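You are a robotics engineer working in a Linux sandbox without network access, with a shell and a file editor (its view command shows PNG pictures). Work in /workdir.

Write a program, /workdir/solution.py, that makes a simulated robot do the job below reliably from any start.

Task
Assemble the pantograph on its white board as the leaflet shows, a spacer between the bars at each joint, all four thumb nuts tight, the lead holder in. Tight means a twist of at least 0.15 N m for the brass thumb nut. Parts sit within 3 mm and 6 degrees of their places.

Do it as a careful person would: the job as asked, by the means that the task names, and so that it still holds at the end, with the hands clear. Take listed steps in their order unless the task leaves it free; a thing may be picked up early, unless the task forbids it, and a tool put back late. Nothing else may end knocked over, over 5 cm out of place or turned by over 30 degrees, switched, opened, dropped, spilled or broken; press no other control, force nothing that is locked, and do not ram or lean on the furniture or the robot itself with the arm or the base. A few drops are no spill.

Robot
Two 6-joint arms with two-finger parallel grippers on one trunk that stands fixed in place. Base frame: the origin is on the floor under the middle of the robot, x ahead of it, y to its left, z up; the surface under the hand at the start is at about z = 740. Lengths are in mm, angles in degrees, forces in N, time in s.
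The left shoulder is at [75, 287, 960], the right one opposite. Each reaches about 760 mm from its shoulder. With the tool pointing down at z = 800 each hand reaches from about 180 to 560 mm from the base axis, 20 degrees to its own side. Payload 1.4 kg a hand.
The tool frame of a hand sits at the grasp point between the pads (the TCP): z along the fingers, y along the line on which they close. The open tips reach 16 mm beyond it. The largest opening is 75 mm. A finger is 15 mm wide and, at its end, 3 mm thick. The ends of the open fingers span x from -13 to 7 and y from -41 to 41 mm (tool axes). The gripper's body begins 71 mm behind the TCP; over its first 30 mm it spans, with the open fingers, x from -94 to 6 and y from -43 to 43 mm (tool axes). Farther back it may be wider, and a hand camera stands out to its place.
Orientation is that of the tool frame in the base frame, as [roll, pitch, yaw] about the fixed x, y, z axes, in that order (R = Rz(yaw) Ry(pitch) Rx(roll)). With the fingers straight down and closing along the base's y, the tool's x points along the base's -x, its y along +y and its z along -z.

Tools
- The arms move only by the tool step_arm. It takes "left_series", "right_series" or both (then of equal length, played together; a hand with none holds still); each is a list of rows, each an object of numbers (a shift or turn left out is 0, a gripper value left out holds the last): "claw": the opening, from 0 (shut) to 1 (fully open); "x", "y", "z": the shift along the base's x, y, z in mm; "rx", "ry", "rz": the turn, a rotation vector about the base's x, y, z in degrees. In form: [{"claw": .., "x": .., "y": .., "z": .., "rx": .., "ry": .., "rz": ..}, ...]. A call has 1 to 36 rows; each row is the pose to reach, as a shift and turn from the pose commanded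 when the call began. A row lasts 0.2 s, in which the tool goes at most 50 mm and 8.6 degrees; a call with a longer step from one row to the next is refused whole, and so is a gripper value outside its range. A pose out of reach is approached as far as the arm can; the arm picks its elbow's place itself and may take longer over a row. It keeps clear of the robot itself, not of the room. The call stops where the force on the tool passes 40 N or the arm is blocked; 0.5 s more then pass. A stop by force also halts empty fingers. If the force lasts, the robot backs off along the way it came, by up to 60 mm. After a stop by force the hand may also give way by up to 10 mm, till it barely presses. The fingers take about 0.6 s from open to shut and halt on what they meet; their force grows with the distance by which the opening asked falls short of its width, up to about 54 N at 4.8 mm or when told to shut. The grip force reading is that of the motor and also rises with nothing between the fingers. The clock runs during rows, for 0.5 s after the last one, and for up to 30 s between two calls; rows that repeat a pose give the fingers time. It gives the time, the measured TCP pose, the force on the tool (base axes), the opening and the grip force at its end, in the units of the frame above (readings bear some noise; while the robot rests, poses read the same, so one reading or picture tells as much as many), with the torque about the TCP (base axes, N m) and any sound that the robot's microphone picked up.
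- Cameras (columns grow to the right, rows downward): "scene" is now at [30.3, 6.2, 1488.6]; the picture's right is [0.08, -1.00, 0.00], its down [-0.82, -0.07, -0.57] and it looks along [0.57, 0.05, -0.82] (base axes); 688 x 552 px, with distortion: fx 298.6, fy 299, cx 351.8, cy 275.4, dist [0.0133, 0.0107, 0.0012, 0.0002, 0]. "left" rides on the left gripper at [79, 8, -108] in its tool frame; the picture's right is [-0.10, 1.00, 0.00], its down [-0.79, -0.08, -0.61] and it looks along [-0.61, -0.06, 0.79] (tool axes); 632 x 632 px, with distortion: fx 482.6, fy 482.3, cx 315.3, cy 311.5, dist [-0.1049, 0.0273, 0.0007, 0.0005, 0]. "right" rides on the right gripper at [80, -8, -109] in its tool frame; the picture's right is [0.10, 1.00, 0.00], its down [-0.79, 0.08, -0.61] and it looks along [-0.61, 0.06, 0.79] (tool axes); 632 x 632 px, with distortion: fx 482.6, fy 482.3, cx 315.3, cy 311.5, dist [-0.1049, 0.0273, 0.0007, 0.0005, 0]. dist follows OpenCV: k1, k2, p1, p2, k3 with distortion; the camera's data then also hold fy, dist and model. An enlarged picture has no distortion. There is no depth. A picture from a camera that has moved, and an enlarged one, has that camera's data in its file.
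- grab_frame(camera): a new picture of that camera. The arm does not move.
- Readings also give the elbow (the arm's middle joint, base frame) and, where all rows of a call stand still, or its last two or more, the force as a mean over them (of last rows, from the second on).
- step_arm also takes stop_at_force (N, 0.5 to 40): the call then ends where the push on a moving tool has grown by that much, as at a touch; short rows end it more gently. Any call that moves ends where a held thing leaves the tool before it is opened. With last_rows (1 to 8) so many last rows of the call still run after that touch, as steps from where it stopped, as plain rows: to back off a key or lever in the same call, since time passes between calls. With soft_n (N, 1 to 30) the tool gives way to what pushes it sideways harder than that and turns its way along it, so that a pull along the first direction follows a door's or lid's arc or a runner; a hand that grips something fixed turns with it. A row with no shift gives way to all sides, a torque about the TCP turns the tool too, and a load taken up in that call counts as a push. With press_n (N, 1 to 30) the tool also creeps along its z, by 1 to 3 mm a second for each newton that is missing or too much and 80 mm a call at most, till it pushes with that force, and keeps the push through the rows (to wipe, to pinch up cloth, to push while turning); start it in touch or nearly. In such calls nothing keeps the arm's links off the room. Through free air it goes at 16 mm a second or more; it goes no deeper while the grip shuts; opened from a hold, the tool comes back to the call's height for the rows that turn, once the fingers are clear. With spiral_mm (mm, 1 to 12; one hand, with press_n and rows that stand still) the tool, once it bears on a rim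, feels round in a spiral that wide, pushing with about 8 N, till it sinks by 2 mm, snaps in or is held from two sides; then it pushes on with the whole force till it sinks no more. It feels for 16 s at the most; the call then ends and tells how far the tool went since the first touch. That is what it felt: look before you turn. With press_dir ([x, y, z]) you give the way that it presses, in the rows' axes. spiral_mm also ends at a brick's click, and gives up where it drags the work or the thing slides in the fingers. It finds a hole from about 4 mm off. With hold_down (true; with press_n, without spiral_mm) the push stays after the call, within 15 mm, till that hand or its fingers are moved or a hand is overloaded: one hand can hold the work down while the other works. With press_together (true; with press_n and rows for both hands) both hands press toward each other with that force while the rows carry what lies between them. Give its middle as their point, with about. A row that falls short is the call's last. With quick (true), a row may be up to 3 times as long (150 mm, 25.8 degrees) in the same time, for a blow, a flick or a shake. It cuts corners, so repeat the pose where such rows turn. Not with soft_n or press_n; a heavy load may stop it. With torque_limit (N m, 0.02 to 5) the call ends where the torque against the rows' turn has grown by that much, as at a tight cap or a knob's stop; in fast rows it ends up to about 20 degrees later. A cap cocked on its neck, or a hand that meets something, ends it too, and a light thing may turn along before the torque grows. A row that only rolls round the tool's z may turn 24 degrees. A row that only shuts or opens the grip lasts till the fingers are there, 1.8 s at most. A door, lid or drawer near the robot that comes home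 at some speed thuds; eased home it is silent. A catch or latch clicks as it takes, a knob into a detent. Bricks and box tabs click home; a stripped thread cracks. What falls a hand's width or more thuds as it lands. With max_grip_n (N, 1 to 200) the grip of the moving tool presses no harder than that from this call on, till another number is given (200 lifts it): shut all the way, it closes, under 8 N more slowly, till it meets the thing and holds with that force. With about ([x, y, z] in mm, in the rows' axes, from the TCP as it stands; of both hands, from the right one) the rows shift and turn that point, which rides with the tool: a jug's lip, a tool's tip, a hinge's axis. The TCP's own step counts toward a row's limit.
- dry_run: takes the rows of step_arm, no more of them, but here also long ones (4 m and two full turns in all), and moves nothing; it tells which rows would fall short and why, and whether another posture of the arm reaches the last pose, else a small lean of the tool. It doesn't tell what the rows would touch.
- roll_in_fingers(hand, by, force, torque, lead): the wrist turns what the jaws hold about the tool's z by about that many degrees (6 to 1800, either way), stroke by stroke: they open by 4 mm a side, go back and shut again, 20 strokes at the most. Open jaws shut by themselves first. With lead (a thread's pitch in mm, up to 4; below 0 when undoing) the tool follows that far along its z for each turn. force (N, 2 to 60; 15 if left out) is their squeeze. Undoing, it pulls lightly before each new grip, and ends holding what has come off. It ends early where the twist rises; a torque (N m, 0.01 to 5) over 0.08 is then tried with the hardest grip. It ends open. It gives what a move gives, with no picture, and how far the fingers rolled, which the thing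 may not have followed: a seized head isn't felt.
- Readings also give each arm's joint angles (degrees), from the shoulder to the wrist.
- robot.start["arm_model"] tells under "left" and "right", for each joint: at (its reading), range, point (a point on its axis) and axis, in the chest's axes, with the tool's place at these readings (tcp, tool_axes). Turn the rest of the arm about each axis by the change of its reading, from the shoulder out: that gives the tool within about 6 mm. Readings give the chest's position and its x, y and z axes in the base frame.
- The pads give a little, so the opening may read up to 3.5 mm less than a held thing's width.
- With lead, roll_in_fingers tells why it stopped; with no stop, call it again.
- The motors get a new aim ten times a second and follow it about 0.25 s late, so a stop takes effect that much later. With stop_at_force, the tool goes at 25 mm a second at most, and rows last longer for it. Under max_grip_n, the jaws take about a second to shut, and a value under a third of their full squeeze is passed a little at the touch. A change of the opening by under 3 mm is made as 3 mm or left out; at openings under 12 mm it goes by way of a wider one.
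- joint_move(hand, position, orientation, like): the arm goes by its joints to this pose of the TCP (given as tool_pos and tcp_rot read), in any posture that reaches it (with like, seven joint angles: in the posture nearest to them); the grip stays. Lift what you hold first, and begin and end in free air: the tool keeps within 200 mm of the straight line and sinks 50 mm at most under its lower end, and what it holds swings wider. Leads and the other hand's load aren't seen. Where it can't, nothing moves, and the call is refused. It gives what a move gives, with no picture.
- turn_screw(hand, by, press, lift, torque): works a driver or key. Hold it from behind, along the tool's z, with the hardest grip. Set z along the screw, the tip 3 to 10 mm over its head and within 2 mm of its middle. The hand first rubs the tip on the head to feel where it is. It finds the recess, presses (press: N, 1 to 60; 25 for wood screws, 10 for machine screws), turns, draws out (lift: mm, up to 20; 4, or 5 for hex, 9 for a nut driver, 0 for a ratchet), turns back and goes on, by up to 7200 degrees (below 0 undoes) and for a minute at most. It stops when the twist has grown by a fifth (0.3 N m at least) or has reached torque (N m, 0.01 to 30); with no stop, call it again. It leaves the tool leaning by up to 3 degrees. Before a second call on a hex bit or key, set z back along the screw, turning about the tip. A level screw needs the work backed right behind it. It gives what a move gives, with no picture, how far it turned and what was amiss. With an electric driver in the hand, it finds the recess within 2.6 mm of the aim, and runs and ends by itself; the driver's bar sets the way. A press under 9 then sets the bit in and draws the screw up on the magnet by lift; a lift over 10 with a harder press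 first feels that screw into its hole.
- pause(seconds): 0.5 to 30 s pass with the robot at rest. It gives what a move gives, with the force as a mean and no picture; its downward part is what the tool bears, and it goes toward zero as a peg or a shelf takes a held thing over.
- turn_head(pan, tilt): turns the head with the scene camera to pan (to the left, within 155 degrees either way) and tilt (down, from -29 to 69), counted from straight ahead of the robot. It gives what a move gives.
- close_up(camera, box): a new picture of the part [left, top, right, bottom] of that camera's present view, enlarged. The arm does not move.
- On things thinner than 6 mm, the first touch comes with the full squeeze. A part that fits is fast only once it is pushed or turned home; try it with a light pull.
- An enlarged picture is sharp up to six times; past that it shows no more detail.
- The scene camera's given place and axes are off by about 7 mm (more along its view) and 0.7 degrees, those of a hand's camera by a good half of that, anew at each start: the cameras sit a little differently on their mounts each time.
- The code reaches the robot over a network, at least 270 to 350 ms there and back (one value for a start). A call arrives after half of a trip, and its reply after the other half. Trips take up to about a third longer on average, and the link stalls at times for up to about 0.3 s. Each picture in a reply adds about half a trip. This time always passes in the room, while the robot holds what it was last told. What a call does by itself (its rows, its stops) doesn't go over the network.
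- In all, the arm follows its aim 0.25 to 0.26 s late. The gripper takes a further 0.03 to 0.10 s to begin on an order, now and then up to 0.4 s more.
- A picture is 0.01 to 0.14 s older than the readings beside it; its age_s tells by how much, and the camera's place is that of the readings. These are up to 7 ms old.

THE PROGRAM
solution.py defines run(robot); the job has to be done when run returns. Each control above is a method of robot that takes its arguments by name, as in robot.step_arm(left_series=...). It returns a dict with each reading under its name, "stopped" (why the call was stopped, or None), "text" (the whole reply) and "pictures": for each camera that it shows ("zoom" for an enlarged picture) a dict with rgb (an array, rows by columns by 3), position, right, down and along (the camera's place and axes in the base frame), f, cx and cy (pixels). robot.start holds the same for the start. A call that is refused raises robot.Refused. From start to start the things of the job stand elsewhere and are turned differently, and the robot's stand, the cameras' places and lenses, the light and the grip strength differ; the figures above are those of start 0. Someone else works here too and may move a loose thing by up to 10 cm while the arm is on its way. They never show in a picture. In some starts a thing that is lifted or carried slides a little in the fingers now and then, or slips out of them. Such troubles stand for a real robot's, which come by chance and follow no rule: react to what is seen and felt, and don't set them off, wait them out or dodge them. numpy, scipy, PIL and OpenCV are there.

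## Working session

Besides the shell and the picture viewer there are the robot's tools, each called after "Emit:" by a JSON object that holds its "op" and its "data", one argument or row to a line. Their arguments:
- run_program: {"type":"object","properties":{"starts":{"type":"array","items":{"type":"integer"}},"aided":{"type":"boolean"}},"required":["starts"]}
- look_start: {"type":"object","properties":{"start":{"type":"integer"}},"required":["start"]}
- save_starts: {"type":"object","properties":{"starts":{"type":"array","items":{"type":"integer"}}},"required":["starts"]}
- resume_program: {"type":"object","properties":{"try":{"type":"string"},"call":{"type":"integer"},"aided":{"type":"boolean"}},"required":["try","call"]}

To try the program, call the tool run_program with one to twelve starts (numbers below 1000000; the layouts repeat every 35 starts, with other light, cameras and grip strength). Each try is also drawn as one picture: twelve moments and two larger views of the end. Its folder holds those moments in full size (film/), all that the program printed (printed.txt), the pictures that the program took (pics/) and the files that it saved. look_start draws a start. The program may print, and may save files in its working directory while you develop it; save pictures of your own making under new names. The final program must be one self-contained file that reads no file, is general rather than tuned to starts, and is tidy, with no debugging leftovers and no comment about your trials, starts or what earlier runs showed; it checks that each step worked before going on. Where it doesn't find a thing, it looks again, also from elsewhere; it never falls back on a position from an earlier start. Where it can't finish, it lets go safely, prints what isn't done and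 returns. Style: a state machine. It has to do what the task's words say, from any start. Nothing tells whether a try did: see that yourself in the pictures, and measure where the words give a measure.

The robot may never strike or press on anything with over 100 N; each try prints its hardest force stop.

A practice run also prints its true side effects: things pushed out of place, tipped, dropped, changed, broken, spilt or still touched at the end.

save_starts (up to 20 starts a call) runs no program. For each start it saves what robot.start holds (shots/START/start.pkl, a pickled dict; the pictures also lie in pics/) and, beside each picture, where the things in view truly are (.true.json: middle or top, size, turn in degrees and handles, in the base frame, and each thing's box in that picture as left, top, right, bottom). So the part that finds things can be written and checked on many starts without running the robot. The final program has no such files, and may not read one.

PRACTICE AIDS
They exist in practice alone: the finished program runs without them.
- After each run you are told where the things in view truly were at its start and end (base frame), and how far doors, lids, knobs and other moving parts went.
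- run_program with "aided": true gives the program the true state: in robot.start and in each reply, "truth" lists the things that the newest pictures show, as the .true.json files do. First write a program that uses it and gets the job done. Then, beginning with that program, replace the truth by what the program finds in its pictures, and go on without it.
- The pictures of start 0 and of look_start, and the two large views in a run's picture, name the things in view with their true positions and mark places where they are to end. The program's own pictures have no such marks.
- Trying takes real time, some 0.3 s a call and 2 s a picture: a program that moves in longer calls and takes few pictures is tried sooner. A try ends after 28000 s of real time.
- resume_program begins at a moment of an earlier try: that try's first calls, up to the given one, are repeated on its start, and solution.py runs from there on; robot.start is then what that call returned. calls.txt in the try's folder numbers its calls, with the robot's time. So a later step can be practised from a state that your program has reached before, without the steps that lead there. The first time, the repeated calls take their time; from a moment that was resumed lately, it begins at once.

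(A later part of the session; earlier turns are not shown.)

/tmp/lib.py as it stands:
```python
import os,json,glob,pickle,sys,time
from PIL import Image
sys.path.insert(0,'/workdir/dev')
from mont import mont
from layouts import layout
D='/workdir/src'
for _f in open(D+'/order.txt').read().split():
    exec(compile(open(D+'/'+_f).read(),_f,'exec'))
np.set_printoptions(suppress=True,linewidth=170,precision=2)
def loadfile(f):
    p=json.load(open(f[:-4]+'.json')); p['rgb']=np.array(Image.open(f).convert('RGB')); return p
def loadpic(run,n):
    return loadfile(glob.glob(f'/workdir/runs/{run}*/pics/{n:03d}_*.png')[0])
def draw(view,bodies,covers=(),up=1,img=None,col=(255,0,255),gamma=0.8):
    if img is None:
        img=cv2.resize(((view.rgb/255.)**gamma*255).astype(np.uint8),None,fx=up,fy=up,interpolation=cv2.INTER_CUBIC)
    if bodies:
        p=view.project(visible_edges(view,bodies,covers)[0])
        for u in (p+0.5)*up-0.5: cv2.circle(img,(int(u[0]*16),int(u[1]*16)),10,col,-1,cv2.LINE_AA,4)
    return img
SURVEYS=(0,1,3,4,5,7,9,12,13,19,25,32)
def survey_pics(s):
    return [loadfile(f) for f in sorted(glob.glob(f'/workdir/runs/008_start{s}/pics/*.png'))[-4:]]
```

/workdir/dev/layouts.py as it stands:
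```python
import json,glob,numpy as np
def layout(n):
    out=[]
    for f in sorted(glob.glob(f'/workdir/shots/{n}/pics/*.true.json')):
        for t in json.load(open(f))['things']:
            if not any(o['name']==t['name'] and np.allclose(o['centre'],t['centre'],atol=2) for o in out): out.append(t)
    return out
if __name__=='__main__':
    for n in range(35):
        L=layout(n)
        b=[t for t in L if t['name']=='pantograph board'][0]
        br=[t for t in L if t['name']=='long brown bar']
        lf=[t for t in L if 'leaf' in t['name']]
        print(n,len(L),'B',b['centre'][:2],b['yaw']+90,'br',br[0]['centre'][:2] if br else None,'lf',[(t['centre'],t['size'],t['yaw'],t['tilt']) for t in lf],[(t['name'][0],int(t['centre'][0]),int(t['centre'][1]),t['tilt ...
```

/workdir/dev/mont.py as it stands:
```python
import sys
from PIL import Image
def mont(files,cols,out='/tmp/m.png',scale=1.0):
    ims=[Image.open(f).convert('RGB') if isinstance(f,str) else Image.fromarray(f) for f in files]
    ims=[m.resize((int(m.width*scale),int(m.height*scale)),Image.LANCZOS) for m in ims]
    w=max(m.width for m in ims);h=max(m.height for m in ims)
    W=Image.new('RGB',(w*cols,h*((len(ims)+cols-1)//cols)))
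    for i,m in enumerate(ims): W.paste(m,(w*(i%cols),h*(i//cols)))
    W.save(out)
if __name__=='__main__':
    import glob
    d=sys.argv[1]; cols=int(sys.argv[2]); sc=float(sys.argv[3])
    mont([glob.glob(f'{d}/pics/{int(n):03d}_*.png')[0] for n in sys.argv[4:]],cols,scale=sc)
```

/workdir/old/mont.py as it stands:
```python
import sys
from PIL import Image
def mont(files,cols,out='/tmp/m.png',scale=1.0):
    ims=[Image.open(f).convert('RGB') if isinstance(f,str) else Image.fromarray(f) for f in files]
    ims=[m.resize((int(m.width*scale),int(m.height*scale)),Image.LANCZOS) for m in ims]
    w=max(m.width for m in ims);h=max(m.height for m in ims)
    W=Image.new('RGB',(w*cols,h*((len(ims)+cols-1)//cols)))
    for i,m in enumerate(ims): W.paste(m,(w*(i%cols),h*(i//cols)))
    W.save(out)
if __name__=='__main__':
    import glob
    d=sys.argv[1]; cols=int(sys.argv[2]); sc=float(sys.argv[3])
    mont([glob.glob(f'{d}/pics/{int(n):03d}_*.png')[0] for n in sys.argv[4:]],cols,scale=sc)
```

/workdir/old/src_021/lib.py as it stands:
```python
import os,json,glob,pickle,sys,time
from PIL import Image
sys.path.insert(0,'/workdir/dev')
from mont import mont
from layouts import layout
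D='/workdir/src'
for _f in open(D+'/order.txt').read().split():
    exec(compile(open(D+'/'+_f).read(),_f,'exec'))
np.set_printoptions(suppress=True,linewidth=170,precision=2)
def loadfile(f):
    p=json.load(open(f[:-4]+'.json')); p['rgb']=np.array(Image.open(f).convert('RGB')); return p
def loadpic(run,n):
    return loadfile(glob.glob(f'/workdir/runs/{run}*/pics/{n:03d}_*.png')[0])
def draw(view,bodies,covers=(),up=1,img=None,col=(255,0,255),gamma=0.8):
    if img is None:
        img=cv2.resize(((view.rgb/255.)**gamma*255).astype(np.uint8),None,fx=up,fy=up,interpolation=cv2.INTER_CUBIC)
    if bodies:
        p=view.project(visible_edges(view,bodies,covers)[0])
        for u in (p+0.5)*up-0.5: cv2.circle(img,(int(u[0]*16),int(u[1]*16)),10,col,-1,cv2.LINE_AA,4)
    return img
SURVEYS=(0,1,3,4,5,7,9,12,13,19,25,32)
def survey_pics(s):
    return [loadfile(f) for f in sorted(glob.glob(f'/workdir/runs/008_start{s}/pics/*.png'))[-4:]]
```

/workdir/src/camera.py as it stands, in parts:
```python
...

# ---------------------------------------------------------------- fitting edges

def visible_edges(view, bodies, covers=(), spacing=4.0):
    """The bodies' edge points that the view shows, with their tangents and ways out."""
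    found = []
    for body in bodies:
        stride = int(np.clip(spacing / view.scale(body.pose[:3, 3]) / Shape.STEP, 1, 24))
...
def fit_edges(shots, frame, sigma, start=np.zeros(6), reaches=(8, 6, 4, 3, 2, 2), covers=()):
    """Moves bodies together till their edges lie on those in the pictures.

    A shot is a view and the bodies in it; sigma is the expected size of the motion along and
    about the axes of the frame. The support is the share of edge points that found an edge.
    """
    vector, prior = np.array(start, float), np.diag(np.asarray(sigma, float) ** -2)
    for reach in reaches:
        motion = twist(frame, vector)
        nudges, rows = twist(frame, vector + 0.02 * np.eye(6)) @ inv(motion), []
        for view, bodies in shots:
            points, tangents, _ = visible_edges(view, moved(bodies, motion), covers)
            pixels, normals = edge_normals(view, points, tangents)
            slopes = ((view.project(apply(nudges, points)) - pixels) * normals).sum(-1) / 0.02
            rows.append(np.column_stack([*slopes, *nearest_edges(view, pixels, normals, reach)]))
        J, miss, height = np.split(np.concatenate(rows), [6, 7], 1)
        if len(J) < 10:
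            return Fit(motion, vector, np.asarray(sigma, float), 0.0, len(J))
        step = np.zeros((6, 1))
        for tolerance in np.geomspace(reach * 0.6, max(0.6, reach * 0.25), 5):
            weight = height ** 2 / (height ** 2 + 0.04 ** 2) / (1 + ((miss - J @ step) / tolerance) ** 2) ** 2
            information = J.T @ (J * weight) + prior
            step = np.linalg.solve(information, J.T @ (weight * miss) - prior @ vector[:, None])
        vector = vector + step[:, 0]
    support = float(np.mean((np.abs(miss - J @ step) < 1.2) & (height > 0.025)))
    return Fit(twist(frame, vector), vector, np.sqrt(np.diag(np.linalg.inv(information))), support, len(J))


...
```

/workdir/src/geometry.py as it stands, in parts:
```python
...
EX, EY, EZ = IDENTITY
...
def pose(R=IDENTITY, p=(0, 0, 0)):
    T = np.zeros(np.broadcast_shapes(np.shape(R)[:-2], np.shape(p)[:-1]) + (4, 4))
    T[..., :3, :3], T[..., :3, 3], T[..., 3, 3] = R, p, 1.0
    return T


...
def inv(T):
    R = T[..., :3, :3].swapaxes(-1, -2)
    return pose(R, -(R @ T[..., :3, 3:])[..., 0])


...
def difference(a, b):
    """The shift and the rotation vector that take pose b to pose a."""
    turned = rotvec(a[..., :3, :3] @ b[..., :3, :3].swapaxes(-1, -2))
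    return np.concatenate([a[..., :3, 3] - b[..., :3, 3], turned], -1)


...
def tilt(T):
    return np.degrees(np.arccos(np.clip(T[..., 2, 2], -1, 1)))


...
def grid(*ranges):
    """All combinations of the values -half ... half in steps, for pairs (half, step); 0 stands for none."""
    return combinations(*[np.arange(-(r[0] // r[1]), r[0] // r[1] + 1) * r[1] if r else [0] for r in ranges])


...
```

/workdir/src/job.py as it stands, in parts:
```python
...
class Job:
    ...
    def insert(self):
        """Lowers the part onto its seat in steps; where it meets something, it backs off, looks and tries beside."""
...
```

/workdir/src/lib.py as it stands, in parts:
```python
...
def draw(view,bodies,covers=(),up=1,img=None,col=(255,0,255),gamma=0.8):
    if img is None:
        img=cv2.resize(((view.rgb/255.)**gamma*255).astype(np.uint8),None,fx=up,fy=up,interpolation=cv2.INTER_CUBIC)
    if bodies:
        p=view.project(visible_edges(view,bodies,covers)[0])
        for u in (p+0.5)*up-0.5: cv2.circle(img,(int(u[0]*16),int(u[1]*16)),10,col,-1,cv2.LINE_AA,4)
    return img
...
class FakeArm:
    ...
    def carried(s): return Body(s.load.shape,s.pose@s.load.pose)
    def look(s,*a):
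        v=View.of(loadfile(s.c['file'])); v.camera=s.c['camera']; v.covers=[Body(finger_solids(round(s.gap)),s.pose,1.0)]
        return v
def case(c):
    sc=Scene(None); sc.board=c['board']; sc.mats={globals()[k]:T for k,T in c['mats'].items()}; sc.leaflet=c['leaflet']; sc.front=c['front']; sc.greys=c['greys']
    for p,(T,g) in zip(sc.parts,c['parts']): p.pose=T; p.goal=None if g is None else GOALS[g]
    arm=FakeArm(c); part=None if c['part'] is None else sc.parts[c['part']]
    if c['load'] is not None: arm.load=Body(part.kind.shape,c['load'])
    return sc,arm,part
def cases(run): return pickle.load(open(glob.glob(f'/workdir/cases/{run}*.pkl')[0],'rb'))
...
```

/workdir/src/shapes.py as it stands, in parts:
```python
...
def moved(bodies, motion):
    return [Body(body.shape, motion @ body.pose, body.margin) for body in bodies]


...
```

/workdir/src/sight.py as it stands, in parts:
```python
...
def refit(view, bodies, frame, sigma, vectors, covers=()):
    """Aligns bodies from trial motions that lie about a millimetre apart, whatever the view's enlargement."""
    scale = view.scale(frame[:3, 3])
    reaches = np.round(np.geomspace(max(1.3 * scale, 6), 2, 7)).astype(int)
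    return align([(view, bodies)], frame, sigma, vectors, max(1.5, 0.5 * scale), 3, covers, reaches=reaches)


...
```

```bash
cd /workdir/src; python3 - <<'EOF'
s=open('camera.py').read()
s=s.replace("""            weight = height ** 2 / (height ** 2 + 0.04 ** 2) / (1 + ((miss - J @ step) / tolerance) ** 2) ** 2
""","""            weight = trust * height ** 2 / (height ** 2 + 0.04 ** 2) / (1 + ((miss - J @ step) / tolerance) ** 2) ** 2
""")
s=s.replace("""        step = np.zeros((6, 1))
""","""        step, trust = np.zeros((6, 1)), min(1.0, INDEPENDENT_POINTS / len(J))
""")
s=s.replace("""# ---------------------------------------------------------------- fitting edges

""","""# ---------------------------------------------------------------- fitting edges

INDEPENDENT_POINTS = 30


""")
open('camera.py','w').write(s)
EOF
cat > t_load.py <<'EOF'
import sys; sys.path.insert(0,'/workdir/src')
import lib
from lib import *
np.set_printoptions(precision=1)
for run in sys.argv[1:]:
  prev=None
  for c in cases(run):
    if c['load'] is None or c['state'] not in('INSERT','FETCH','LAY_DOWN'): continue
    sc,arm,part=case(c); kind=part.kind
    if c['by']=='sight_board' and not kind.long: continue
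    if c['state']=='FETCH': cur=first=c['load']; print(kind.name,c['hand'],round(180-tilt(arm.pose@inv(arm.pose)@inv(c['grasp'][0]))),c['grasp'][1])
    arm.load.pose=cur
    view=arm.look(); frame=arm.pose@pose(p=11*EZ); step=min(4.0,240/kind.span)
    near=refit(view,[arm.carried],frame,[1.2,.7,1.2,1.5,3,1.5],grid((2,1),(1,1),(2,1),0,0,0))
    wide=refit(view,[arm.carried],frame,[4,2,4,4,10,4],grid((7,1),(1,1),(7,1),0,(12,step),0))
    fit=wide if wide.support>near.support+.15 else near
    cur=inv(arm.pose)@fit.motion@arm.carried.pose
    print('  ',c['call'],near.vector,f'{near.support:.2f}','|',wide.vector,f'{wide.support:.2f}','W' if fit is wide else '','| total',difference(cur,first),flush=True)
EOF
python3 t_load.py 021_start31 > /tmp/b31.txt & python3 t_load.py 021_start23 > /tmp/b23.txt; wait; cat /tmp/b31.txt /tmp/b23.txt
```

```text
green pencil socket right 0 14
   62 [-0.9  0.1  0.3  0.6 -0.5 -0.2] 0.91 | [-1.4  0.2  0.9  0.7  0.1 -0.1] 0.89  | total [-1.2 -0.3  0.3  0.6 -0.5 -0.2]
   65 [-0.2  0.   0.4 -0.1  0.1 -0.3] 0.95 | [-0.4  0.1  0.6 -0.1  0.1 -0.3] 0.94  | total [-1.4 -0.2  0.7  0.5 -0.4 -0.4]
   68 [ 0.   0.   0.  -0.   0.2 -0.2] 0.86 | [ 0.   0.   0.  -0.   0.2 -0.2] 0.87  | total [-1.3 -0.1  0.8  0.5 -0.2 -0.6]
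red tracer pivot right 10 6
   86 [-0.6  0.3  0.1  0.5  0.7  1.2] 0.77 | [ 1.4  0.2 -1.5  0.5 -2.9  2.4] 0.83  | total [-0.3  0.2 -0.   0.5  0.7  1.2]
   89 [-0.6  0.2  0.1  0.5  1.4  0.4] 0.79 | [ 1.8 -0.1 -1.  -0.2 -3.8  1.3] 0.86  | total [-0.1  0.2 -0.   1.   2.1  1.5]
   92 [ 0.1  0.1 -0.1  0.4  0.4  0.7] 0.82 | [ 1.   0.5 -1.6  1.8 -0.3  0.5] 0.84  | total [ 0.2  0.1 -0.1  1.4  2.6  2.2]
   99 [ 0.1  0.1 -0.1  0.2  0.   0.4] 0.83 | [ 0.8  0.5 -1.2  1.6 -0.6 -0.1] 0.85  | total [ 0.2  0.2 -0.3  1.5  2.6  2.6]
black pivot left 28 6
   116 [-1.2  0.4 -0.6  1.2  2.   0. ] 0.89 | [-1.2  0.5 -0.7  1.6  2.  -0.1] 0.88  | total [-0.4 -0.1 -1.1  1.2  2.   0. ]
   119 [ 0.3  0.1 -0.2  0.1  0.9  0. ] 0.84 | [ 0.4  0.1 -0.4  0.1  0.9  0. ] 0.84  | total [ 0.2 -0.  -1.6  1.3  2.9  0. ]
   122 [-0.2  0.   0.1 -0.1 -0.8 -0.5] 0.94 | [-0.4  0.   0.5 -0.2 -1.  -0.6] 0.89  | total [-0.2 -0.1 -1.3  1.3  2.1 -0.5]
   128 [ 0.2 -0.  -0.3  0.   0.5 -0. ] 0.93 | [ 0.6 -0.  -1.   0.1  0.3 -0. ] 0.87  | total [ 0.1 -0.1 -1.6  1.3  2.5 -0.5]
   138 [ 0.1 -0.  -0.2 -0.1 -0.1 -0. ] 0.93 | [ 0.4 -0.  -0.8 -0.  -0.2 -0. ] 0.89  | total [ 0.2 -0.1 -1.8  1.2  2.5 -0.5]
   143 [ 0.1 -0.  -0.2 -0.   0.  -0.1] 0.91 | [ 0.3  0.  -0.6 -0.  -0.1 -0.1] 0.88  | total [ 0.3 -0.1 -2.   1.2  2.5 -0.6]
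   153 [ 0.1  0.  -0.1 -0.  -0.2 -0.3] 0.90 | [ 0.2  0.  -0.3 -0.  -0.3 -0.3] 0.87  | total [ 0.3 -0.2 -2.1  1.2  2.3 -0.8]
   159 [ 0.9 -0.2  0.  -0.1  2.5  0.2] 0.79 | [ 1.  -0.2 -0.  -0.   2.7  0.3] 0.78  | total [ 2.1 -0.3 -2.7  1.   4.9 -0.7]
   166 [-0.8  0.2 -0.2 -0.1 -2.3 -0.4] 0.87 | [-1.6  0.3  1.  -0.3 -2.9 -0.6] 0.87  | total [ 0.5 -0.1 -2.3  1.   2.6 -1. ]
   171 [ 0.1  0.  -0.1  0.1 -0.3 -0.1] 0.90 | [ 0.2  0.  -0.3  0.1 -0.4 -0. ] 0.89  | total [ 0.5 -0.1 -2.3  1.1  2.3 -1.1]
black pivot left 28 6
   184 [-0.9  0.5 -0.4  1.1  2.   0. ] 0.85 | [-0.8  0.7 -0.6  1.6  2.  -0.1] 0.86  | total [-0.  -0.  -0.9  1.1  2.   0. ]
   187 [ 0.   0.1  0.   0.3 -0.  -0.1] 0.88 | [ 0.   0.1  0.   0.4 -0.  -0.1] 0.87  | total [ 0.  -0.1 -0.9  1.4  2.  -0.1]
   190 [-0.1  0.   0.1 -0.  -0.1 -0.1] 0.91 | [-0.1  0.   0.1 -0.1 -0.1 -0.1] 0.91  | total [-0.1 -0.1 -0.8  1.3  1.8 -0.2]
black pivot right 12 6
   209 [-0.8 -0.8 -0.1 -1.6  0.8 -0.2] 0.78 | [-2.7  0.4  2.2  0.4  2.6  0.7] 0.80  | total [-0.4  0.  -0.  -1.6  0.8 -0.2]
   212 [-0.3 -0.1  0.1 -0.3  0.6 -0.1] 0.73 | [ 0.8  0.6  2.1  0.2 -6.3  1.1] 0.61  | total [-0.5  0.1  0.2 -1.9  1.4 -0.3]
   215 [1.  0.  0.3 1.5 1.1 0.7] 0.68 | [0.4 0.5 0.8 0.1 0.2 0.2] 0.68  | total [ 1.1 -0.7  0.5 -0.4  2.5  0.5]
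black pivot left 10 6
   241 [-0.8  0.2 -0.8  0.9  2.1 -0.4] 0.73 | [ 1.7 -0.  -2.   0.2 -3.2 -0.2] 0.73  | total [ 0.2 -0.3 -1.1  0.9  2.1 -0.4]
   244 [-0.   0.1  0.   0.3  0.  -0.1] 0.74 | [ 2.4 -0.2 -1.  -0.6 -5.3 -0. ] 0.72  | total [ 0.2 -0.3 -1.1  1.2  2.2 -0.5]
   247 [-0.1 -0.1  0.1 -0.2  0.3 -0.1] 0.70 | [-0.3 -0.4 -0.  -1.2  1.1 -0.9] 0.73  | total [ 0.2 -0.3 -1.1  1.   2.4 -0.7]
black pivot left 10 6
   270 [ 0.1 -0.  -0.7  0.3 -2.2 -0.2] 0.73 | [ 0.8  0.  -1.8  0.2 -2.6 -0.3] 0.73  | total [-1.  -0.2 -0.5  0.3 -2.2 -0.2]
   273 [ 0.3  0.  -0.5 -0.1 -0.3  0. ] 0.75 | [ 0.6  0.  -1.1 -0.2 -0.5  0.1] 0.76  | total [-0.8 -0.2 -1.   0.3 -2.5 -0.2]
   276 [-0.9  0.1 -0.6  0.3  2.7  0.1] 0.74 | [-2.2  0.   0.2 -0.2  6.1 -1.3] 0.77  | total [-0.4 -0.2 -1.8  0.5  0.2 -0.1]
black pivot left 10 6
   302 [-0.3  0.  -1.   0.3  0.4 -0.1] 0.71 | [ 1.2 -0.  -1.3  0.2 -3.2 -0.4] 0.74  | total [-0.1 -0.1 -1.1  0.3  0.4 -0.1]
   305 [ 1.2 -0.1  0.2 -0.1 -3.3 -0.2] 0.73 | [ 1.5 -0.1 -0.2 -0.2 -3.7 -0.3] 0.73  | total [-0.5 -0.2 -0.5  0.3 -2.8 -0.3]
   308 [-0.9  0.  -0.4  0.1  2.7  0. ] 0.73 | [-2.3  0.   0.6 -0.3  6.  -1.3] 0.72  | total [-0.1 -0.2 -1.2  0.4 -0.1 -0.3]
black pivot left 10 6
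   333 [ 0.3 -0.1 -0.4  0.4 -2.2 -0.4] 0.67 | [ 0.5  0.8 -2.2  2.3 -0.7  0.4] 0.72  | total [-0.8 -0.3 -0.2  0.4 -2.2 -0.4]
   336 [ 0.3  0.  -0.5 -0.1 -0.3  0. ] 0.76 | [ 0.9  0.  -1.6 -0.2 -0.7  0.2] 0.76  | total [-0.6 -0.3 -0.6  0.3 -2.5 -0.4]
   339 [-0.8  0.1 -0.9  0.   2.8  0.1] 0.75 | [-1.9 -0.  -0.7 -0.5  6.2 -1.9] 0.80  | total [-0.  -0.2 -1.9  0.3  0.3 -0.3]
black pivot left 10 6
   363 [-0.   0.6 -0.4  1.8 -0.9  0.3] 0.69 | [ 1.3 -0.  -1.2  0.2 -3.4 -0.2] 0.73  | total [-0.5 -0.3 -0.3  1.8 -0.9  0.3]
   366 [-0.3  0.5 -0.1  1.3  1.1  0. ] 0.79 | [-0.3  0.6 -0.2  1.6  1.1  0.2] 0.75  | total [-0.3 -0.4 -0.5  3.2  0.1  0.3]
   369 [-0.   0.1  0.1  0.2  0.1 -0.1] 0.69 | [-1.  -1.1  0.2 -3.   2.7 -1.5] 0.71  | total [-0.3 -0.4 -0.5  3.3  0.2  0.2]
black pivot left 10 6
   430 [ 0.4 -0.1 -0.7 -0.  -2.9  0.1] 0.75 | [ 0.9 -0.1 -1.6  0.1 -3.3  0.3] 0.75  | total [-1.  -0.1 -0.5 -0.  -2.9  0.1]
   433 [ 0.3  0.  -0.4  0.  -0.3 -0. ] 0.76 | [ 0.5  0.1 -0.8  0.1 -0.5 -0.1] 0.75  | total [-0.9 -0.1 -0.8  0.  -3.2  0.1]
   436 [-0.9  0.1 -0.6  0.3  2.9 -0.3] 0.77 | [-2.3  0.1  0.3 -0.   6.3 -1.6] 0.72  | total [-0.4 -0.2 -1.6  0.3 -0.3 -0.2]
black pivot left 10 6
   460 [ 0.  -0.1 -0.4  0.3 -2.1 -0.3] 0.67 | [ 1.1  0.1 -2.4  0.4 -2.7 -0.6] 0.69  | total [-1.1 -0.3 -0.2  0.3 -2.1 -0.3]
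   463 [ 0.3  0.  -0.5 -0.  -0.3  0. ] 0.77 | [ 1.   0.1 -1.8 -0.2 -0.7  0.1] 0.77  | total [-0.9 -0.3 -0.6  0.3 -2.4 -0.3]
   466 [-0.7  0.1 -1.   0.1  2.7  0.1] 0.75 | [-1.9  0.  -0.8 -0.5  6.2 -1.9] 0.81  | total [-0.3 -0.2 -2.   0.4  0.3 -0.2]
black pivot left 10 6
   489 [-0.8  0.3 -1.2  0.9  2.5 -0.4] 0.67 | [ 1.8 -0.  -2.5  0.1 -3.  -0.1] 0.73  | total [ 0.4 -0.2 -1.4  0.9  2.5 -0.4]
   492 [ 0.1  0.1 -0.1  0.4 -0.1 -0.1] 0.74 | [ 2.5 -0.3 -1.1 -0.7 -5.5 -0.1] 0.74  | total [ 0.4 -0.3 -1.5  1.2  2.3 -0.5]
   495 [ 0.8 -0.4 -0.6 -0.9 -1.6  0.2] 0.77 | [-0.  -0.4 -0.7 -1.4  1.2 -1.7] 0.81  | total [ 0.5 -0.3 -2.   0.3  0.7 -0.3]
black pivot left 10 6
   519 [-1.   0.8 -1.   2.2  1.3 -0. ] 0.61 | [ 1.6 -0.  -2.8  0.1 -3.  -0.5] 0.74  | total [-0.3 -0.3 -1.2  2.2  1.3 -0. ]
   522 [ 0.3  0.4 -0.3  1.1 -0.5  0.1] 0.78 | [ 0.7  0.5 -0.9  1.3 -0.7  0.1] 0.77  | total [-0.2 -0.4 -1.5  3.2  0.9  0.1]
   525 [ 0.2  0.1 -0.3  0.3 -0.3 -0. ] 0.72 | [ 0.4  0.1 -0.7  0.4 -0.4 -0.1] 0.73  | total [-0.2 -0.5 -1.7  3.5  0.6  0. ]
long brown bar left 0 22
   542 [-0.2  0.  -0.3 -0.   0.1 -0.3] 0.99 | [-0.1  0.  -0.4 -0.2  0.2 -0.3] 0.99  | total [-0.2  0.2 -0.3 -0.   0.1 -0.3]
   544 [-0.1  0.   1.2 -0.3  1.9  0.2] 0.98 | [-0.4 -0.   1.6 -0.4  1.9  0.2] 0.98  | total [-0.2  0.1  1.8 -0.3  2.  -0.2]
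   548 [-0.1  0.   0.1 -0.1  0.   0. ] 0.99 | [-0.1  0.   0.1 -0.3  0.   0. ] 0.99  | total [-0.2  0.1  1.9 -0.4  2.1 -0.2]
   550 [-0.   0.   0.  -0.1  0.   0. ] 0.96 | [ 0.   0.  -0.  -0.2  0.   0. ] 0.96  | total [-0.2  0.1  1.9 -0.4  2.1 -0.2]
   552 [ 0.  -0.  -0.  -0.   0.1  0. ] 0.97 | [ 0.  -0.  -0.1 -0.2  0.1  0. ] 0.97  | total [-0.2  0.1  1.9 -0.4  2.2 -0.1]
   554 [ 0.  0. -0. -0.  0.  0.] 0.98 | [ 0.   0.  -0.1 -0.1  0.1  0. ] 0.98  | total [-0.2  0.1  1.9 -0.4  2.2 -0.1]
   556 [ 0.   0.  -0.1  0.   0.2  0. ] 0.97 | [ 0.1  0.  -0.1 -0.   0.2  0. ] 0.97  | total [-0.1  0.1  1.9 -0.4  2.4 -0.1]
short pale bar left 0 22
   567 [-0.3 -0.  -0.1 -0.2 -0.1 -0.1] 1.00 | [-0.3 -0.  -0.2 -0.8 -0.1 -0.1] 1.00  | total [-0.3 -0.  -0.1 -0.2 -0.1 -0.1]
   569 [ 0.1  0.  -0.3  0.1  0.3  0. ] 0.98 | [ 0.1  0.1 -0.5  0.1  0.4  0. ] 0.97  | total [-0.2  0.  -0.4 -0.2  0.2 -0.1]
   573 [-0.  -0.   0.1 -0.1 -0.1 -0. ] 0.99 | [-0.  -0.   0.1 -0.2 -0.1 -0. ] 0.99  | total [-0.2 -0.  -0.4 -0.2  0.1 -0.1]
   575 [-0.  -0.   0.1 -0.  -0.  -0. ] 0.95 | [-0.  -0.   0.1 -0.1 -0.  -0. ] 0.95  | total [-0.2 -0.  -0.3 -0.2  0.1 -0.1]
   577 [ 0.   0.  -0.1 -0.   0.   0. ] 0.91 | [ 0.   0.  -0.1 -0.1  0.1  0. ] 0.92  | total [-0.2 -0.  -0.4 -0.3  0.1 -0.1]
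   579 [-0.  0. -0.  0. -0.  0.] 0.93 | [-0. -0. -0.  0. -0.  0.] 0.93  | total [-0.2 -0.  -0.4 -0.3  0.1 -0.1]
   581 [-0.   0.  -0.1  0.   0.6  0. ] 0.94 | [ 0.   0.  -0.1 -0.   0.6  0. ] 0.94  | total [-0.2 -0.  -0.5 -0.3  0.7 -0.1]
spacer left 20 20
   592 [-0.4  0.1 -0.4  0.8  0.1 -0.3] 0.78 | [-0.4  0.1 -0.4  0.8  0.1 -0.3] 0.78  | total [-0.4  0.1 -0.4  0.8  0.1 -0.3]
   595 [ 0.2  0.  -0.3  0.   0.  -0. ] 0.86 | [ 0.3  0.  -0.5  0.   0.1 -0. ] 0.87  | total [-0.2  0.1 -0.7  0.8  0.1 -0.3]
spacer left 28 20
   614 [-0.7  0.1 -1.5  0.1  0.5 -0. ] 0.84 | [-0.6  0.1 -1.8  0.1  0.6 -0. ] 0.82  | total [-0.7  0.1 -1.6  0.1  0.5 -0. ]
   617 [ 0.1 -0.  -0.2  0.1 -0.1 -0. ] 0.90 | [ 0.2  0.  -0.2  0.1 -0.  -0. ] 0.90  | total [-0.6  0.  -1.8  0.2  0.4 -0.1]
spacer right 20 20
   634 [ 0.8  0.1  0.   1.1  0.  -0.4] 0.76 | [ 0.9  0.1 -0.1  1.2  0.1 -0.4] 0.76  | total [ 0.8  0.   0.   1.1  0.  -0.4]
   637 [ 0.1 -0.  -0.2  0.1 -0.1 -0. ] 0.83 | [ 0.   1.3  3.3 -3.2 12.4  1.6] 0.32  | total [ 0.9 -0.  -0.2  1.2 -0.  -0.4]
   646 [ 0.  0. -0.  0. -0. -0.] 0.74 | [ 0.  -0.  -0.   0.1 -0.  -0. ] 0.74  | total [ 0.9 -0.  -0.2  1.2 -0.1 -0.5]
spacer right 10 20
   674 [ 1.1  0.1  0.5 -0.2  0.3  0. ] 0.77 | [ 1.2  0.1  0.4 -0.3  0.4  0. ] 0.76  | total [ 1.2  0.1  0.5 -0.2  0.3  0. ]
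   677 [-0.   0.   0.1 -0.  -0.2  0. ] 0.68 | [ 4.1 -0.5 -3.6 -0.2 -9.7 -0. ] 0.44  | total [ 1.1  0.1  0.6 -0.2  0.2  0. ]
spacer left 0 20
   713 [ 0.1  0.  -0.1 -0.1 -0.1  0. ] 0.74 | [ 0.1  0.  -0.1 -0.1 -0.1  0. ] 0.74  | total [ 0.   0.1 -0.1 -0.1 -0.1  0. ]
   716 [ 0.   0.  -0.   0.   0.1  0. ] 0.72 | [ 0.   0.  -0.1  0.   0.1  0. ] 0.72  | total [ 0.1  0.1 -0.1 -0.1 -0.   0. ]
spacer left 0 20
   745 [-0.5  0.1 -0.7 -0.1  0.1  0. ] 0.76 | [-0.5  0.1 -0.8 -0.1  0.2  0. ] 0.76  | total [-0.5  0.1 -0.7 -0.1  0.1  0. ]
   748 [ 0.2  0.  -0.3 -0.2  0.2 -0. ] 0.76 | [ 0.2  0.  -0.3 -0.2  0.3  0. ] 0.74  | total [-0.3  0.2 -1.  -0.3  0.3  0. ]
spacer left 0 20
   802 [-1.1  0.1 -0.6 -0.4  0.1  0. ] 0.83 | [-1.1  0.1 -0.6 -0.4  0.1  0. ] 0.82  | total [-1.1  0.1 -0.6 -0.4  0.1  0. ]
   805 [ 0.1  0.  -0.2 -0.   0.  -0. ] 0.80 | [ 0.1  0.  -0.2 -0.   0.1 -0. ] 0.80  | total [-1.   0.1 -0.8 -0.4  0.1  0. ]
short pale bar left 0 22
   826 [-0.6 -0.  -0.5 -0.   0.  -0.1] 0.99 | [-0.6 -0.  -0.5 -0.3  0.1 -0.1] 0.99  | total [-0.6 -0.  -0.5 -0.   0.  -0.1]
   828 [ 0.1  0.  -0.2  0.   0.2 -0. ] 0.96 | [ 0.1  0.  -0.3 -0.1  0.3  0. ] 0.96  | total [-0.5  0.  -0.7 -0.   0.3 -0.1]
   836 [-0.  -0.   0.  -0.1 -0.1  0. ] 0.99 | [-0.   0.   0.  -0.3 -0.1  0. ] 0.99  | total [-0.5  0.  -0.7 -0.1  0.2 -0.1]
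   838 [-0. -0.  0.  0.  0.  0.] 0.96 | [-0.  -0.   0.1  0.1  0.   0. ] 0.96  | total [-0.5 -0.  -0.6 -0.1  0.2 -0. ]
   840 [ 0. -0.  0.  0.  0.  0.] 0.95 | [ 0.  -0.   0.   0.1  0.   0. ] 0.94  | total [-0.5 -0.  -0.6 -0.1  0.2  0. ]
long blue bar left 0 22
   852 [-1.2 -0.  -0.4  0.1  0.   0.2] 0.98 | [-1.3 -0.  -0.2  0.5 -0.   0.2] 0.99  | total [-1.2  0.3 -0.4  0.1  0.   0.2]
   854 [-0.1 -0.   0.2  0.1 -0.1 -0. ] 1.00 | [-0.2 -0.1  0.2  0.4 -0.2 -0. ] 1.00  | total [-1.3  0.2 -0.1  0.2 -0.1  0.2]
   863 [-0.   0.  -0.   0.1  0.  -0. ] 0.99 | [-0.  -0.  -0.   0.3  0.  -0. ] 0.99  | total [-1.3  0.2 -0.2  0.3 -0.1  0.2]
   865 [-0.  -0.   0.   0.1 -0.   0. ] 0.99 | [-0.  -0.   0.   0.2 -0.   0. ] 0.99  | total [-1.3  0.2 -0.1  0.4 -0.1  0.2]
   867 [-0.   0.   0.   0.   0.1 -0. ] 0.89 | [-0.   0.   0.   0.1  0.1 -0. ] 0.89  | total [-1.3  0.2 -0.2  0.4  0.   0.2]
thumb nut left 10 25.0
   878 [-0.9  0.2  0.1 -0.2 -0.2  0. ] 1.00 | [-1.   0.2  0.2 -0.2 -0.2  0. ] 1.00  | total [-1.   0.2  0.1 -0.2 -0.2  0. ]
   881 [ 0.1  0.  -0.1 -0.  -0.   0. ] 0.99 | [ 0.1  0.  -0.1 -0.  -0.   0. ] 0.99  | total [-0.9  0.2  0.  -0.2 -0.2  0. ]
green pencil socket right 0 20
   62 [-0.9 -0.1 -0.4  0.2 -0.1 -0.3] 0.70 | [-1.3 -0.2  0.2  0.8  0.3  0.7] 0.78  | total [-0.9 -0.2 -0.4  0.2 -0.1 -0.3]
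   65 [-0.6 -0.1  0.8  0.3  0.6  0.3] 0.83 | [-0.8 -0.   1.1  0.3  0.7  0.2] 0.78  | total [-1.3 -0.4  0.3  0.5  0.4 -0. ]
   68 [ 0.4 -0.1 -0.4  0.1  0.1 -0.4] 0.75 | [ 1.  -0.2 -1.4  0.2 -0.7 -0. ] 0.89  | total [-0.9 -0.5 -0.1  0.7  0.5 -0.5]
red tracer pivot right 28 6
   83 [-0.1 -0.1 -0.8 -0.3  0.1 -0.5] 0.80 | [ 0.  -0.1 -1.  -0.6  0.1 -0.5] 0.79  | total [-0.  -0.  -0.8 -0.3  0.1 -0.5]
   86 [-0.6  0.1  0.4  0.8  1.2  0.4] 0.70 | [-1.3  0.2  1.6  1.1  2.4  0.2] 0.84  | total [-0.1 -0.2 -0.7  0.5  1.3 -0.1]
   89 [-0.3  0.1  0.4  0.3  0.8  0.4] 0.72 | [-1.1 -0.1  1.6 -0.2  2.1  0.8] 0.83  | total [-0.1 -0.2 -0.5  0.8  2.2  0.3]
   99 [0.1 0.1 0.1 0.4 0.9 0.2] 0.76 | [-0.1 -0.1  0.2  0.1  1.3  0.7] 0.72  | total [ 0.4 -0.2 -0.7  1.1  3.1  0.5]
black pivot right 40 6
   114 [-0.1 -0.3  0.2 -0.8  2.7 -0.9] 0.68 | [ 0.3 -0.5  0.6 -0.2 -1.3  1.2] 0.72  | total [ 0.9 -0.3 -0.8 -0.8  2.7 -0.9]
   117 [-0.1 -0.   0.1 -0.3  0.5 -0.2] 0.78 | [ 0.2 -0.5  0.3 -1.  -2.5  1. ] 0.74  | total [ 1.  -0.3 -0.9 -1.1  3.2 -1.1]
   120 [-0.1 -0.  -0.  -0.2  0.  -0.2] 0.84 | [ 0.8 -0.4 -0.6 -0.9 -2.5  0.7] 0.78  | total [ 0.9 -0.3 -0.9 -1.3  3.2 -1.3]
black pivot right 40 6
   135 [ 0.  -0.2  1.6  0.5  1.   0.3] 0.72 | [-0.4 -0.1  2.5  1.3  1.3  1. ] 0.81  | total [ 0.4 -0.3  1.3  0.5  1.   0.3]
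   138 [-0.5  0.   0.6 -0.2  1.2 -0.4] 0.81 | [-0.1  0.   1.2  1.6 -2.6  2.1] 0.72  | total [ 0.3 -0.3  1.5  0.3  2.2 -0.1]
   141 [ 0.1  0.   0.2 -0.2 -0.1 -0.2] 0.75 | [ 0.9 -0.1  0.   1.1 -3.9  1.7] 0.72  | total [ 0.3 -0.3  1.7  0.1  2.1 -0.3]
black pivot right 40 6
   159 [-0.7 -0.2  0.3 -0.3  2.3 -0.7] 0.73 | [-0.9  0.1  0.4  0.1  3.2 -1.3] 0.77  | total [ 0.1 -0.3 -0.6 -0.3  2.3 -0.7]
   162 [ 0.1  0.   0.4  0.2 -1.4  0.4] 0.70 | [ 0.6 -0.4 -0.  -1.7 -3.1 -0.1] 0.74  | total [-0.2 -0.2  0.4 -0.1  0.8 -0.3]
   165 [ 0.6 -0.1 -0.2 -0.  -2.3  0.2] 0.74 | [ 0.8 -0.1 -0.5  0.  -2.6  0.4] 0.77  | total [-0.5 -0.2  1.  -0.1 -1.5 -0.1]
long brown bar left 20 22
   185 [ 0.1  0.1  0.9 -0.   0.2  0. ] 0.98 | [ 0.   0.   1.1  0.3  0.1 -0.1] 0.98  | total [ 0.2  0.1  1.  -0.   0.2  0. ]
   187 [-0.1  0.   0.4 -0.1 -0.1  0. ] 0.97 | [-0.1 -0.   0.4 -0.3 -0.1  0.1] 0.97  | total [ 0.   0.1  1.3 -0.2  0.1  0. ]
   196 [ 0.   0.  -0.  -0.   0.1  0. ] 0.98 | [ 0.   0.  -0.1 -0.   0.1  0.1] 0.98  | total [ 0.1  0.1  1.3 -0.2  0.2  0.1]
   198 [ 0. -0. -0. -0. -0.  0.] 0.97 | [ 0.  -0.  -0.  -0.1  0.   0.1] 0.97  | total [ 0.1  0.1  1.3 -0.2  0.2  0.1]
   204 [ 0.  0. -0. -0.  0.  0.] 0.99 | [ 0.  0. -0. -0.  0.  0.] 0.99  | total [ 0.1  0.1  1.3 -0.2  0.2  0.1]
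   206 [ 0. -0. -0. -0. -0.  0.] 0.94 | [ 0.  -0.  -0.1 -0.1  0.   0. ] 0.94  | total [ 0.1  0.1  1.2 -0.2  0.2  0.1]
   208 [-0.  0. -0.  0.  0. -0.] 0.93 | [-0.   0.  -0.   0.1  0.  -0.1] 0.93  | total [ 0.1  0.1  1.2 -0.2  0.2  0.1]
   210 [ 0.  -0.  -0.1 -0.   0.   0. ] 0.91 | [ 0.1 -0.  -0.1 -0.1  0.   0.1] 0.91  | total [ 0.1  0.1  1.2 -0.2  0.2  0.1]
   212 [ 0.  0. -0.  0.  0. -0.] 0.88 | [ 0.   0.  -0.1  0.   0.  -0. ] 0.88  | total [ 0.2  0.1  1.1 -0.2  0.2  0.1]
short pale bar left 20 22
   224 [-0.8  0.2  0.8 -0.4  0.1 -0.3] 0.94 | [-1.2  0.1  1.3 -0.  -0.1 -0.4] 0.93  | total [-0.8  0.3  0.8 -0.4  0.1 -0.3]
   226 [-0.2 -0.1  0.5 -0.2 -0.   0.1] 0.94 | [-0.4 -0.1  0.9  0.1 -0.1  0. ] 0.94  | total [-1.   0.3  1.3 -0.6  0.  -0.1]
   230 [ 0.   0.   0.   0.1  0.1 -0. ] 0.97 | [-0.   0.   0.1  0.5  0.1 -0.1] 0.97  | total [-1.   0.3  1.3 -0.5  0.1 -0.1]
   232 [ 0.   0.  -0.   0.2 -0.  -0. ] 0.94 | [ 0.   0.  -0.   0.4 -0.  -0.1] 0.94  | total [-1.   0.3  1.3 -0.3  0.1 -0.2]
   234 [ 0.  -0.  -0.   0.1  0.  -0. ] 0.95 | [ 0.  -0.   0.   0.2  0.  -0.1] 0.94  | total [-0.9  0.2  1.3 -0.2  0.1 -0.2]
   236 [ 0.   0.  -0.   0.   0.1  0. ] 0.93 | [ 0.   0.  -0.   0.1  0.1 -0. ] 0.93  | total [-0.9  0.2  1.3 -0.2  0.2 -0.2]
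   238 [-0.  -0.   0.   0.1 -0.   0. ] 0.91 | [-0.  -0.   0.   0.1 -0.  -0. ] 0.92  | total [-0.9  0.2  1.3 -0.1  0.2 -0.2]
spacer right 40 20
   250 [ 0.8 -0.2  0.6 -0.2  0.   0.2] 0.91 | [ 0.8 -0.2  0.6 -0.3  0.   0.1] 0.91  | total [ 0.8 -0.2  0.6 -0.2  0.   0.2]
   253 [ 0.1 -0.  -0.1  0.  -0.  -0. ] 0.95 | [ 0.2 -0.  -0.2 -0.  -0.  -0.1] 0.95  | total [ 0.9 -0.2  0.5 -0.2 -0.   0.2]
spacer right 28 20
   272 [ 0.4 -0.3  0.7 -0.9  0.8  0.5] 0.77 | [ 0.3 -0.3  0.9 -0.9  0.7  0.5] 0.78  | total [ 0.5 -0.2  0.6 -0.9  0.8  0.5]
   275 [-0.2  0.   0.4 -0.2 -0.1  0.1] 0.75 | [-0.3  0.   0.6 -0.2 -0.2  0.1] 0.75  | total [ 0.3 -0.1  1.  -1.   0.7  0.6]
spacer right 20 20
   296 [ 0.3 -0.2  1.   0.2  0.3 -0.1] 0.67 | [-0.1 -0.2  1.8  0.2 -0.2 -0.1] 0.74  | total [ 0.3 -0.3  1.   0.2  0.3 -0.1]
   299 [-0.2 -0.   0.4 -0.1 -0.1  0. ] 0.64 | [-0.3 -0.   0.7 -0.  -0.2  0. ] 0.65  | total [ 0.1 -0.3  1.4  0.1  0.2 -0.1]
spacer right 10 20
   316 [-0.2 -0.2  0.9 -0.1  0.5  0. ] 0.70 | [-0.5 -0.2  1.4 -0.2  0.2  0. ] 0.72  | total [-0.2 -0.2  0.9 -0.1  0.5  0. ]
   319 [-0.1  0.   0.2 -0.3 -0.1  0.1] 0.75 | [-0.3  0.   0.5 -0.4 -0.4  0.1] 0.74  | total [-0.3 -0.1  1.1 -0.5  0.4  0.1]
   329 [ 0.   0.  -0.  -0.1 -0.   0. ] 0.75 | [ 0.   0.  -0.  -0.1 -0.   0. ] 0.75  | total [-0.3 -0.1  1.1 -0.5  0.3  0.1]
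short pale bar left 28 22
   348 [-0.   0.2  1.   0.  -0.1  0.1] 0.91 | [-0.3  0.1  1.4  0.6 -0.1 -0.2] 0.88  | total [-0.   0.1  1.   0.  -0.1  0.1]
   350 [-0.1 -0.1  0.2  0.1 -0.1 -0. ] 0.91 | [-0.2 -0.1  0.3  0.5 -0.1 -0.2] 0.89  | total [-0.1  0.1  1.2  0.2 -0.1  0.1]
   357 [-0.1  0.   0.1 -0.  -0.1 -0. ] 0.93 | [-0.1  0.   0.2  0.  -0.1 -0.1] 0.93  | total [-0.2  0.1  1.3  0.2 -0.2  0.1]
   359 [ 0. -0.  0. -0.  0.  0.] 0.91 | [ 0.1 -0.   0.  -0.1  0.   0.1] 0.92  | total [-0.2  0.   1.3  0.2 -0.2  0.1]
   361 [-0.  -0.   0.   0.2  0.   0. ] 0.93 | [-0.1 -0.   0.1  0.4 -0.  -0.1] 0.95  | total [-0.2 -0.   1.4  0.3 -0.2  0.1]
long blue bar left 10 22
   372 [ 0.8  0.1  0.9 -0.1  0.4  0.1] 0.99 | [ 1.   0.1  0.9 -0.2  0.2  0.1] 0.99  | total [ 0.9  0.1  1.  -0.1  0.4  0.1]
   374 [ 0.2  0.   0.1  0.  -0.2  0. ] 0.99 | [ 0.4  0.  -0.   0.  -0.2  0. ] 0.96  | total [ 1.   0.1  1.  -0.1  0.2  0.1]
long blue bar right 40 22
   393 [ 0.3 -0.2  0.4  0.3 -0.2 -0.1] 0.87 | [ 0.2 -0.2  0.5  0.4 -0.2 -0.2] 0.87  | total [ 0.1 -0.4  0.2  0.3 -0.2 -0.1]
   395 [ 0.1  0.  -0.2  0.1  0.2  0. ] 0.92 | [ 0.5 -0.  -0.8  0.2  0.2 -0. ] 0.89  | total [ 0.4 -0.5  0.1  0.4 -0.1 -0. ]
   402 [-0.   0.   0.   0.1 -0.  -0.1] 0.89 | [ 0.   0.  -0.1  0.3 -0.  -0.3] 0.90  | total [ 0.3 -0.4  0.1  0.4 -0.1 -0.2]
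   404 [ 0.  -0.   0.   0.1 -0.  -0.1] 0.89 | [ 0.  -0.  -0.   0.2 -0.  -0.2] 0.89  | total [ 0.3 -0.5  0.   0.5 -0.1 -0.2]
   410 [-0.  -0.  -0.  -0.1  0.1 -0. ] 0.86 | [ 0.1 -0.  -0.1 -0.1  0.1 -0. ] 0.87  | total [ 0.3 -0.4  0.1  0.4 -0.1 -0.2]
   412 [-0.1  0.   0.1 -0.   0.  -0. ] 0.83 | [-0.2  0.   0.3 -0.1 -0.   0.1] 0.81  | total [ 0.2 -0.3  0.2  0.4 -0.1 -0.3]
   414 [ 0.3 -0.  -0.   0.  -0.1  0.1] 0.78 | [ 0.5 -0.1 -0.4  0.  -0.   0. ] 0.78  | total [ 0.4 -0.4  0.1  0.5 -0.1 -0.2]
thumb nut right 40 25.0
   432 [ 2.  -0.3  0.9 -0.3 -0.2  0.3] 0.94 | [ 2.  -0.3  0.9 -0.3 -0.2  0.3] 0.94  | total [ 2.  -0.2  0.9 -0.3 -0.2  0.3]
   435 [ 0.1  0.  -0.  -0.1  0.   0.1] 0.89 | [ 0.1  0.  -0.  -0.1  0.   0.1] 0.89  | total [ 2.  -0.1  0.9 -0.5 -0.2  0.4]
```

```bash
cd /workdir/src; cat > t_view.py <<'EOF'
import sys; sys.path.insert(0,'/workdir/src')
import lib
from lib import *
np.set_printoptions(precision=1)
ims=[]
for run,calls in (('021_start31',(92,122,215,247)),('021_start23',(68,89,120,165))):
  cs=cases(run)
  for c in cs:
    if c['state']=='FETCH' and c['load'] is not None: first=c['load']
    if c['call'] not in calls: continue
    sc,arm,part=case(c); arm.load.pose=first
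    view=arm.look(); frame=arm.pose@pose(p=11*EZ)
    near=refit(view,[arm.carried],frame,[1.2,.4,1.2,.3,.3,.3],grid((2,1),0,(2,1),0,0,0))
    print(c['call'],near.vector,near.support,near.spread)
    ims.append(draw(view,moved([arm.carried],near.motion),gamma=0.55))
mont(ims,4,scale=0.78)
EOF
python3 t_view.py
```

```text
92 [-0.5  0.3  0.1 -0.1  0.   0.1] 0.6293706293706294 [0.4 0.1 0.7 0.3 0.3 0.3]
122 [-0.7  0.2 -0.5  0.1  0.   0. ] 0.8648648648648649 [0.3 0.1 0.6 0.3 0.3 0.3]
215 [-0.3  0.   0.4 -0.  -0.1 -0. ] 0.6148148148148148 [0.4 0.1 0.7 0.3 0.3 0.3]
247 [ 0.  -0.2 -1.4  0.1  0.1 -0. ] 0.7386759581881533 [0.3 0.1 0.5 0.3 0.3 0.3]
68 [-0.6 -0.3 -0.7  0.3 -0.1 -0.1] 0.8233618233618234 [0.3 0.1 0.5 0.2 0.2 0.3]
89 [-0.4 -0.1  0.1  0.  -0.  -0. ] 0.6813559322033899 [0.3 0.1 0.6 0.3 0.3 0.3]
120 [ 0.  -0.2  0.6  0.   0.  -0. ] 0.6645569620253164 [0.3 0.1 0.6 0.3 0.3 0.3]
165 [-0.3 -0.2  0.5  0.   0.  -0. ] 0.6050156739811913 [0.3 0.1 0.5 0.3 0.3 0.3]
```

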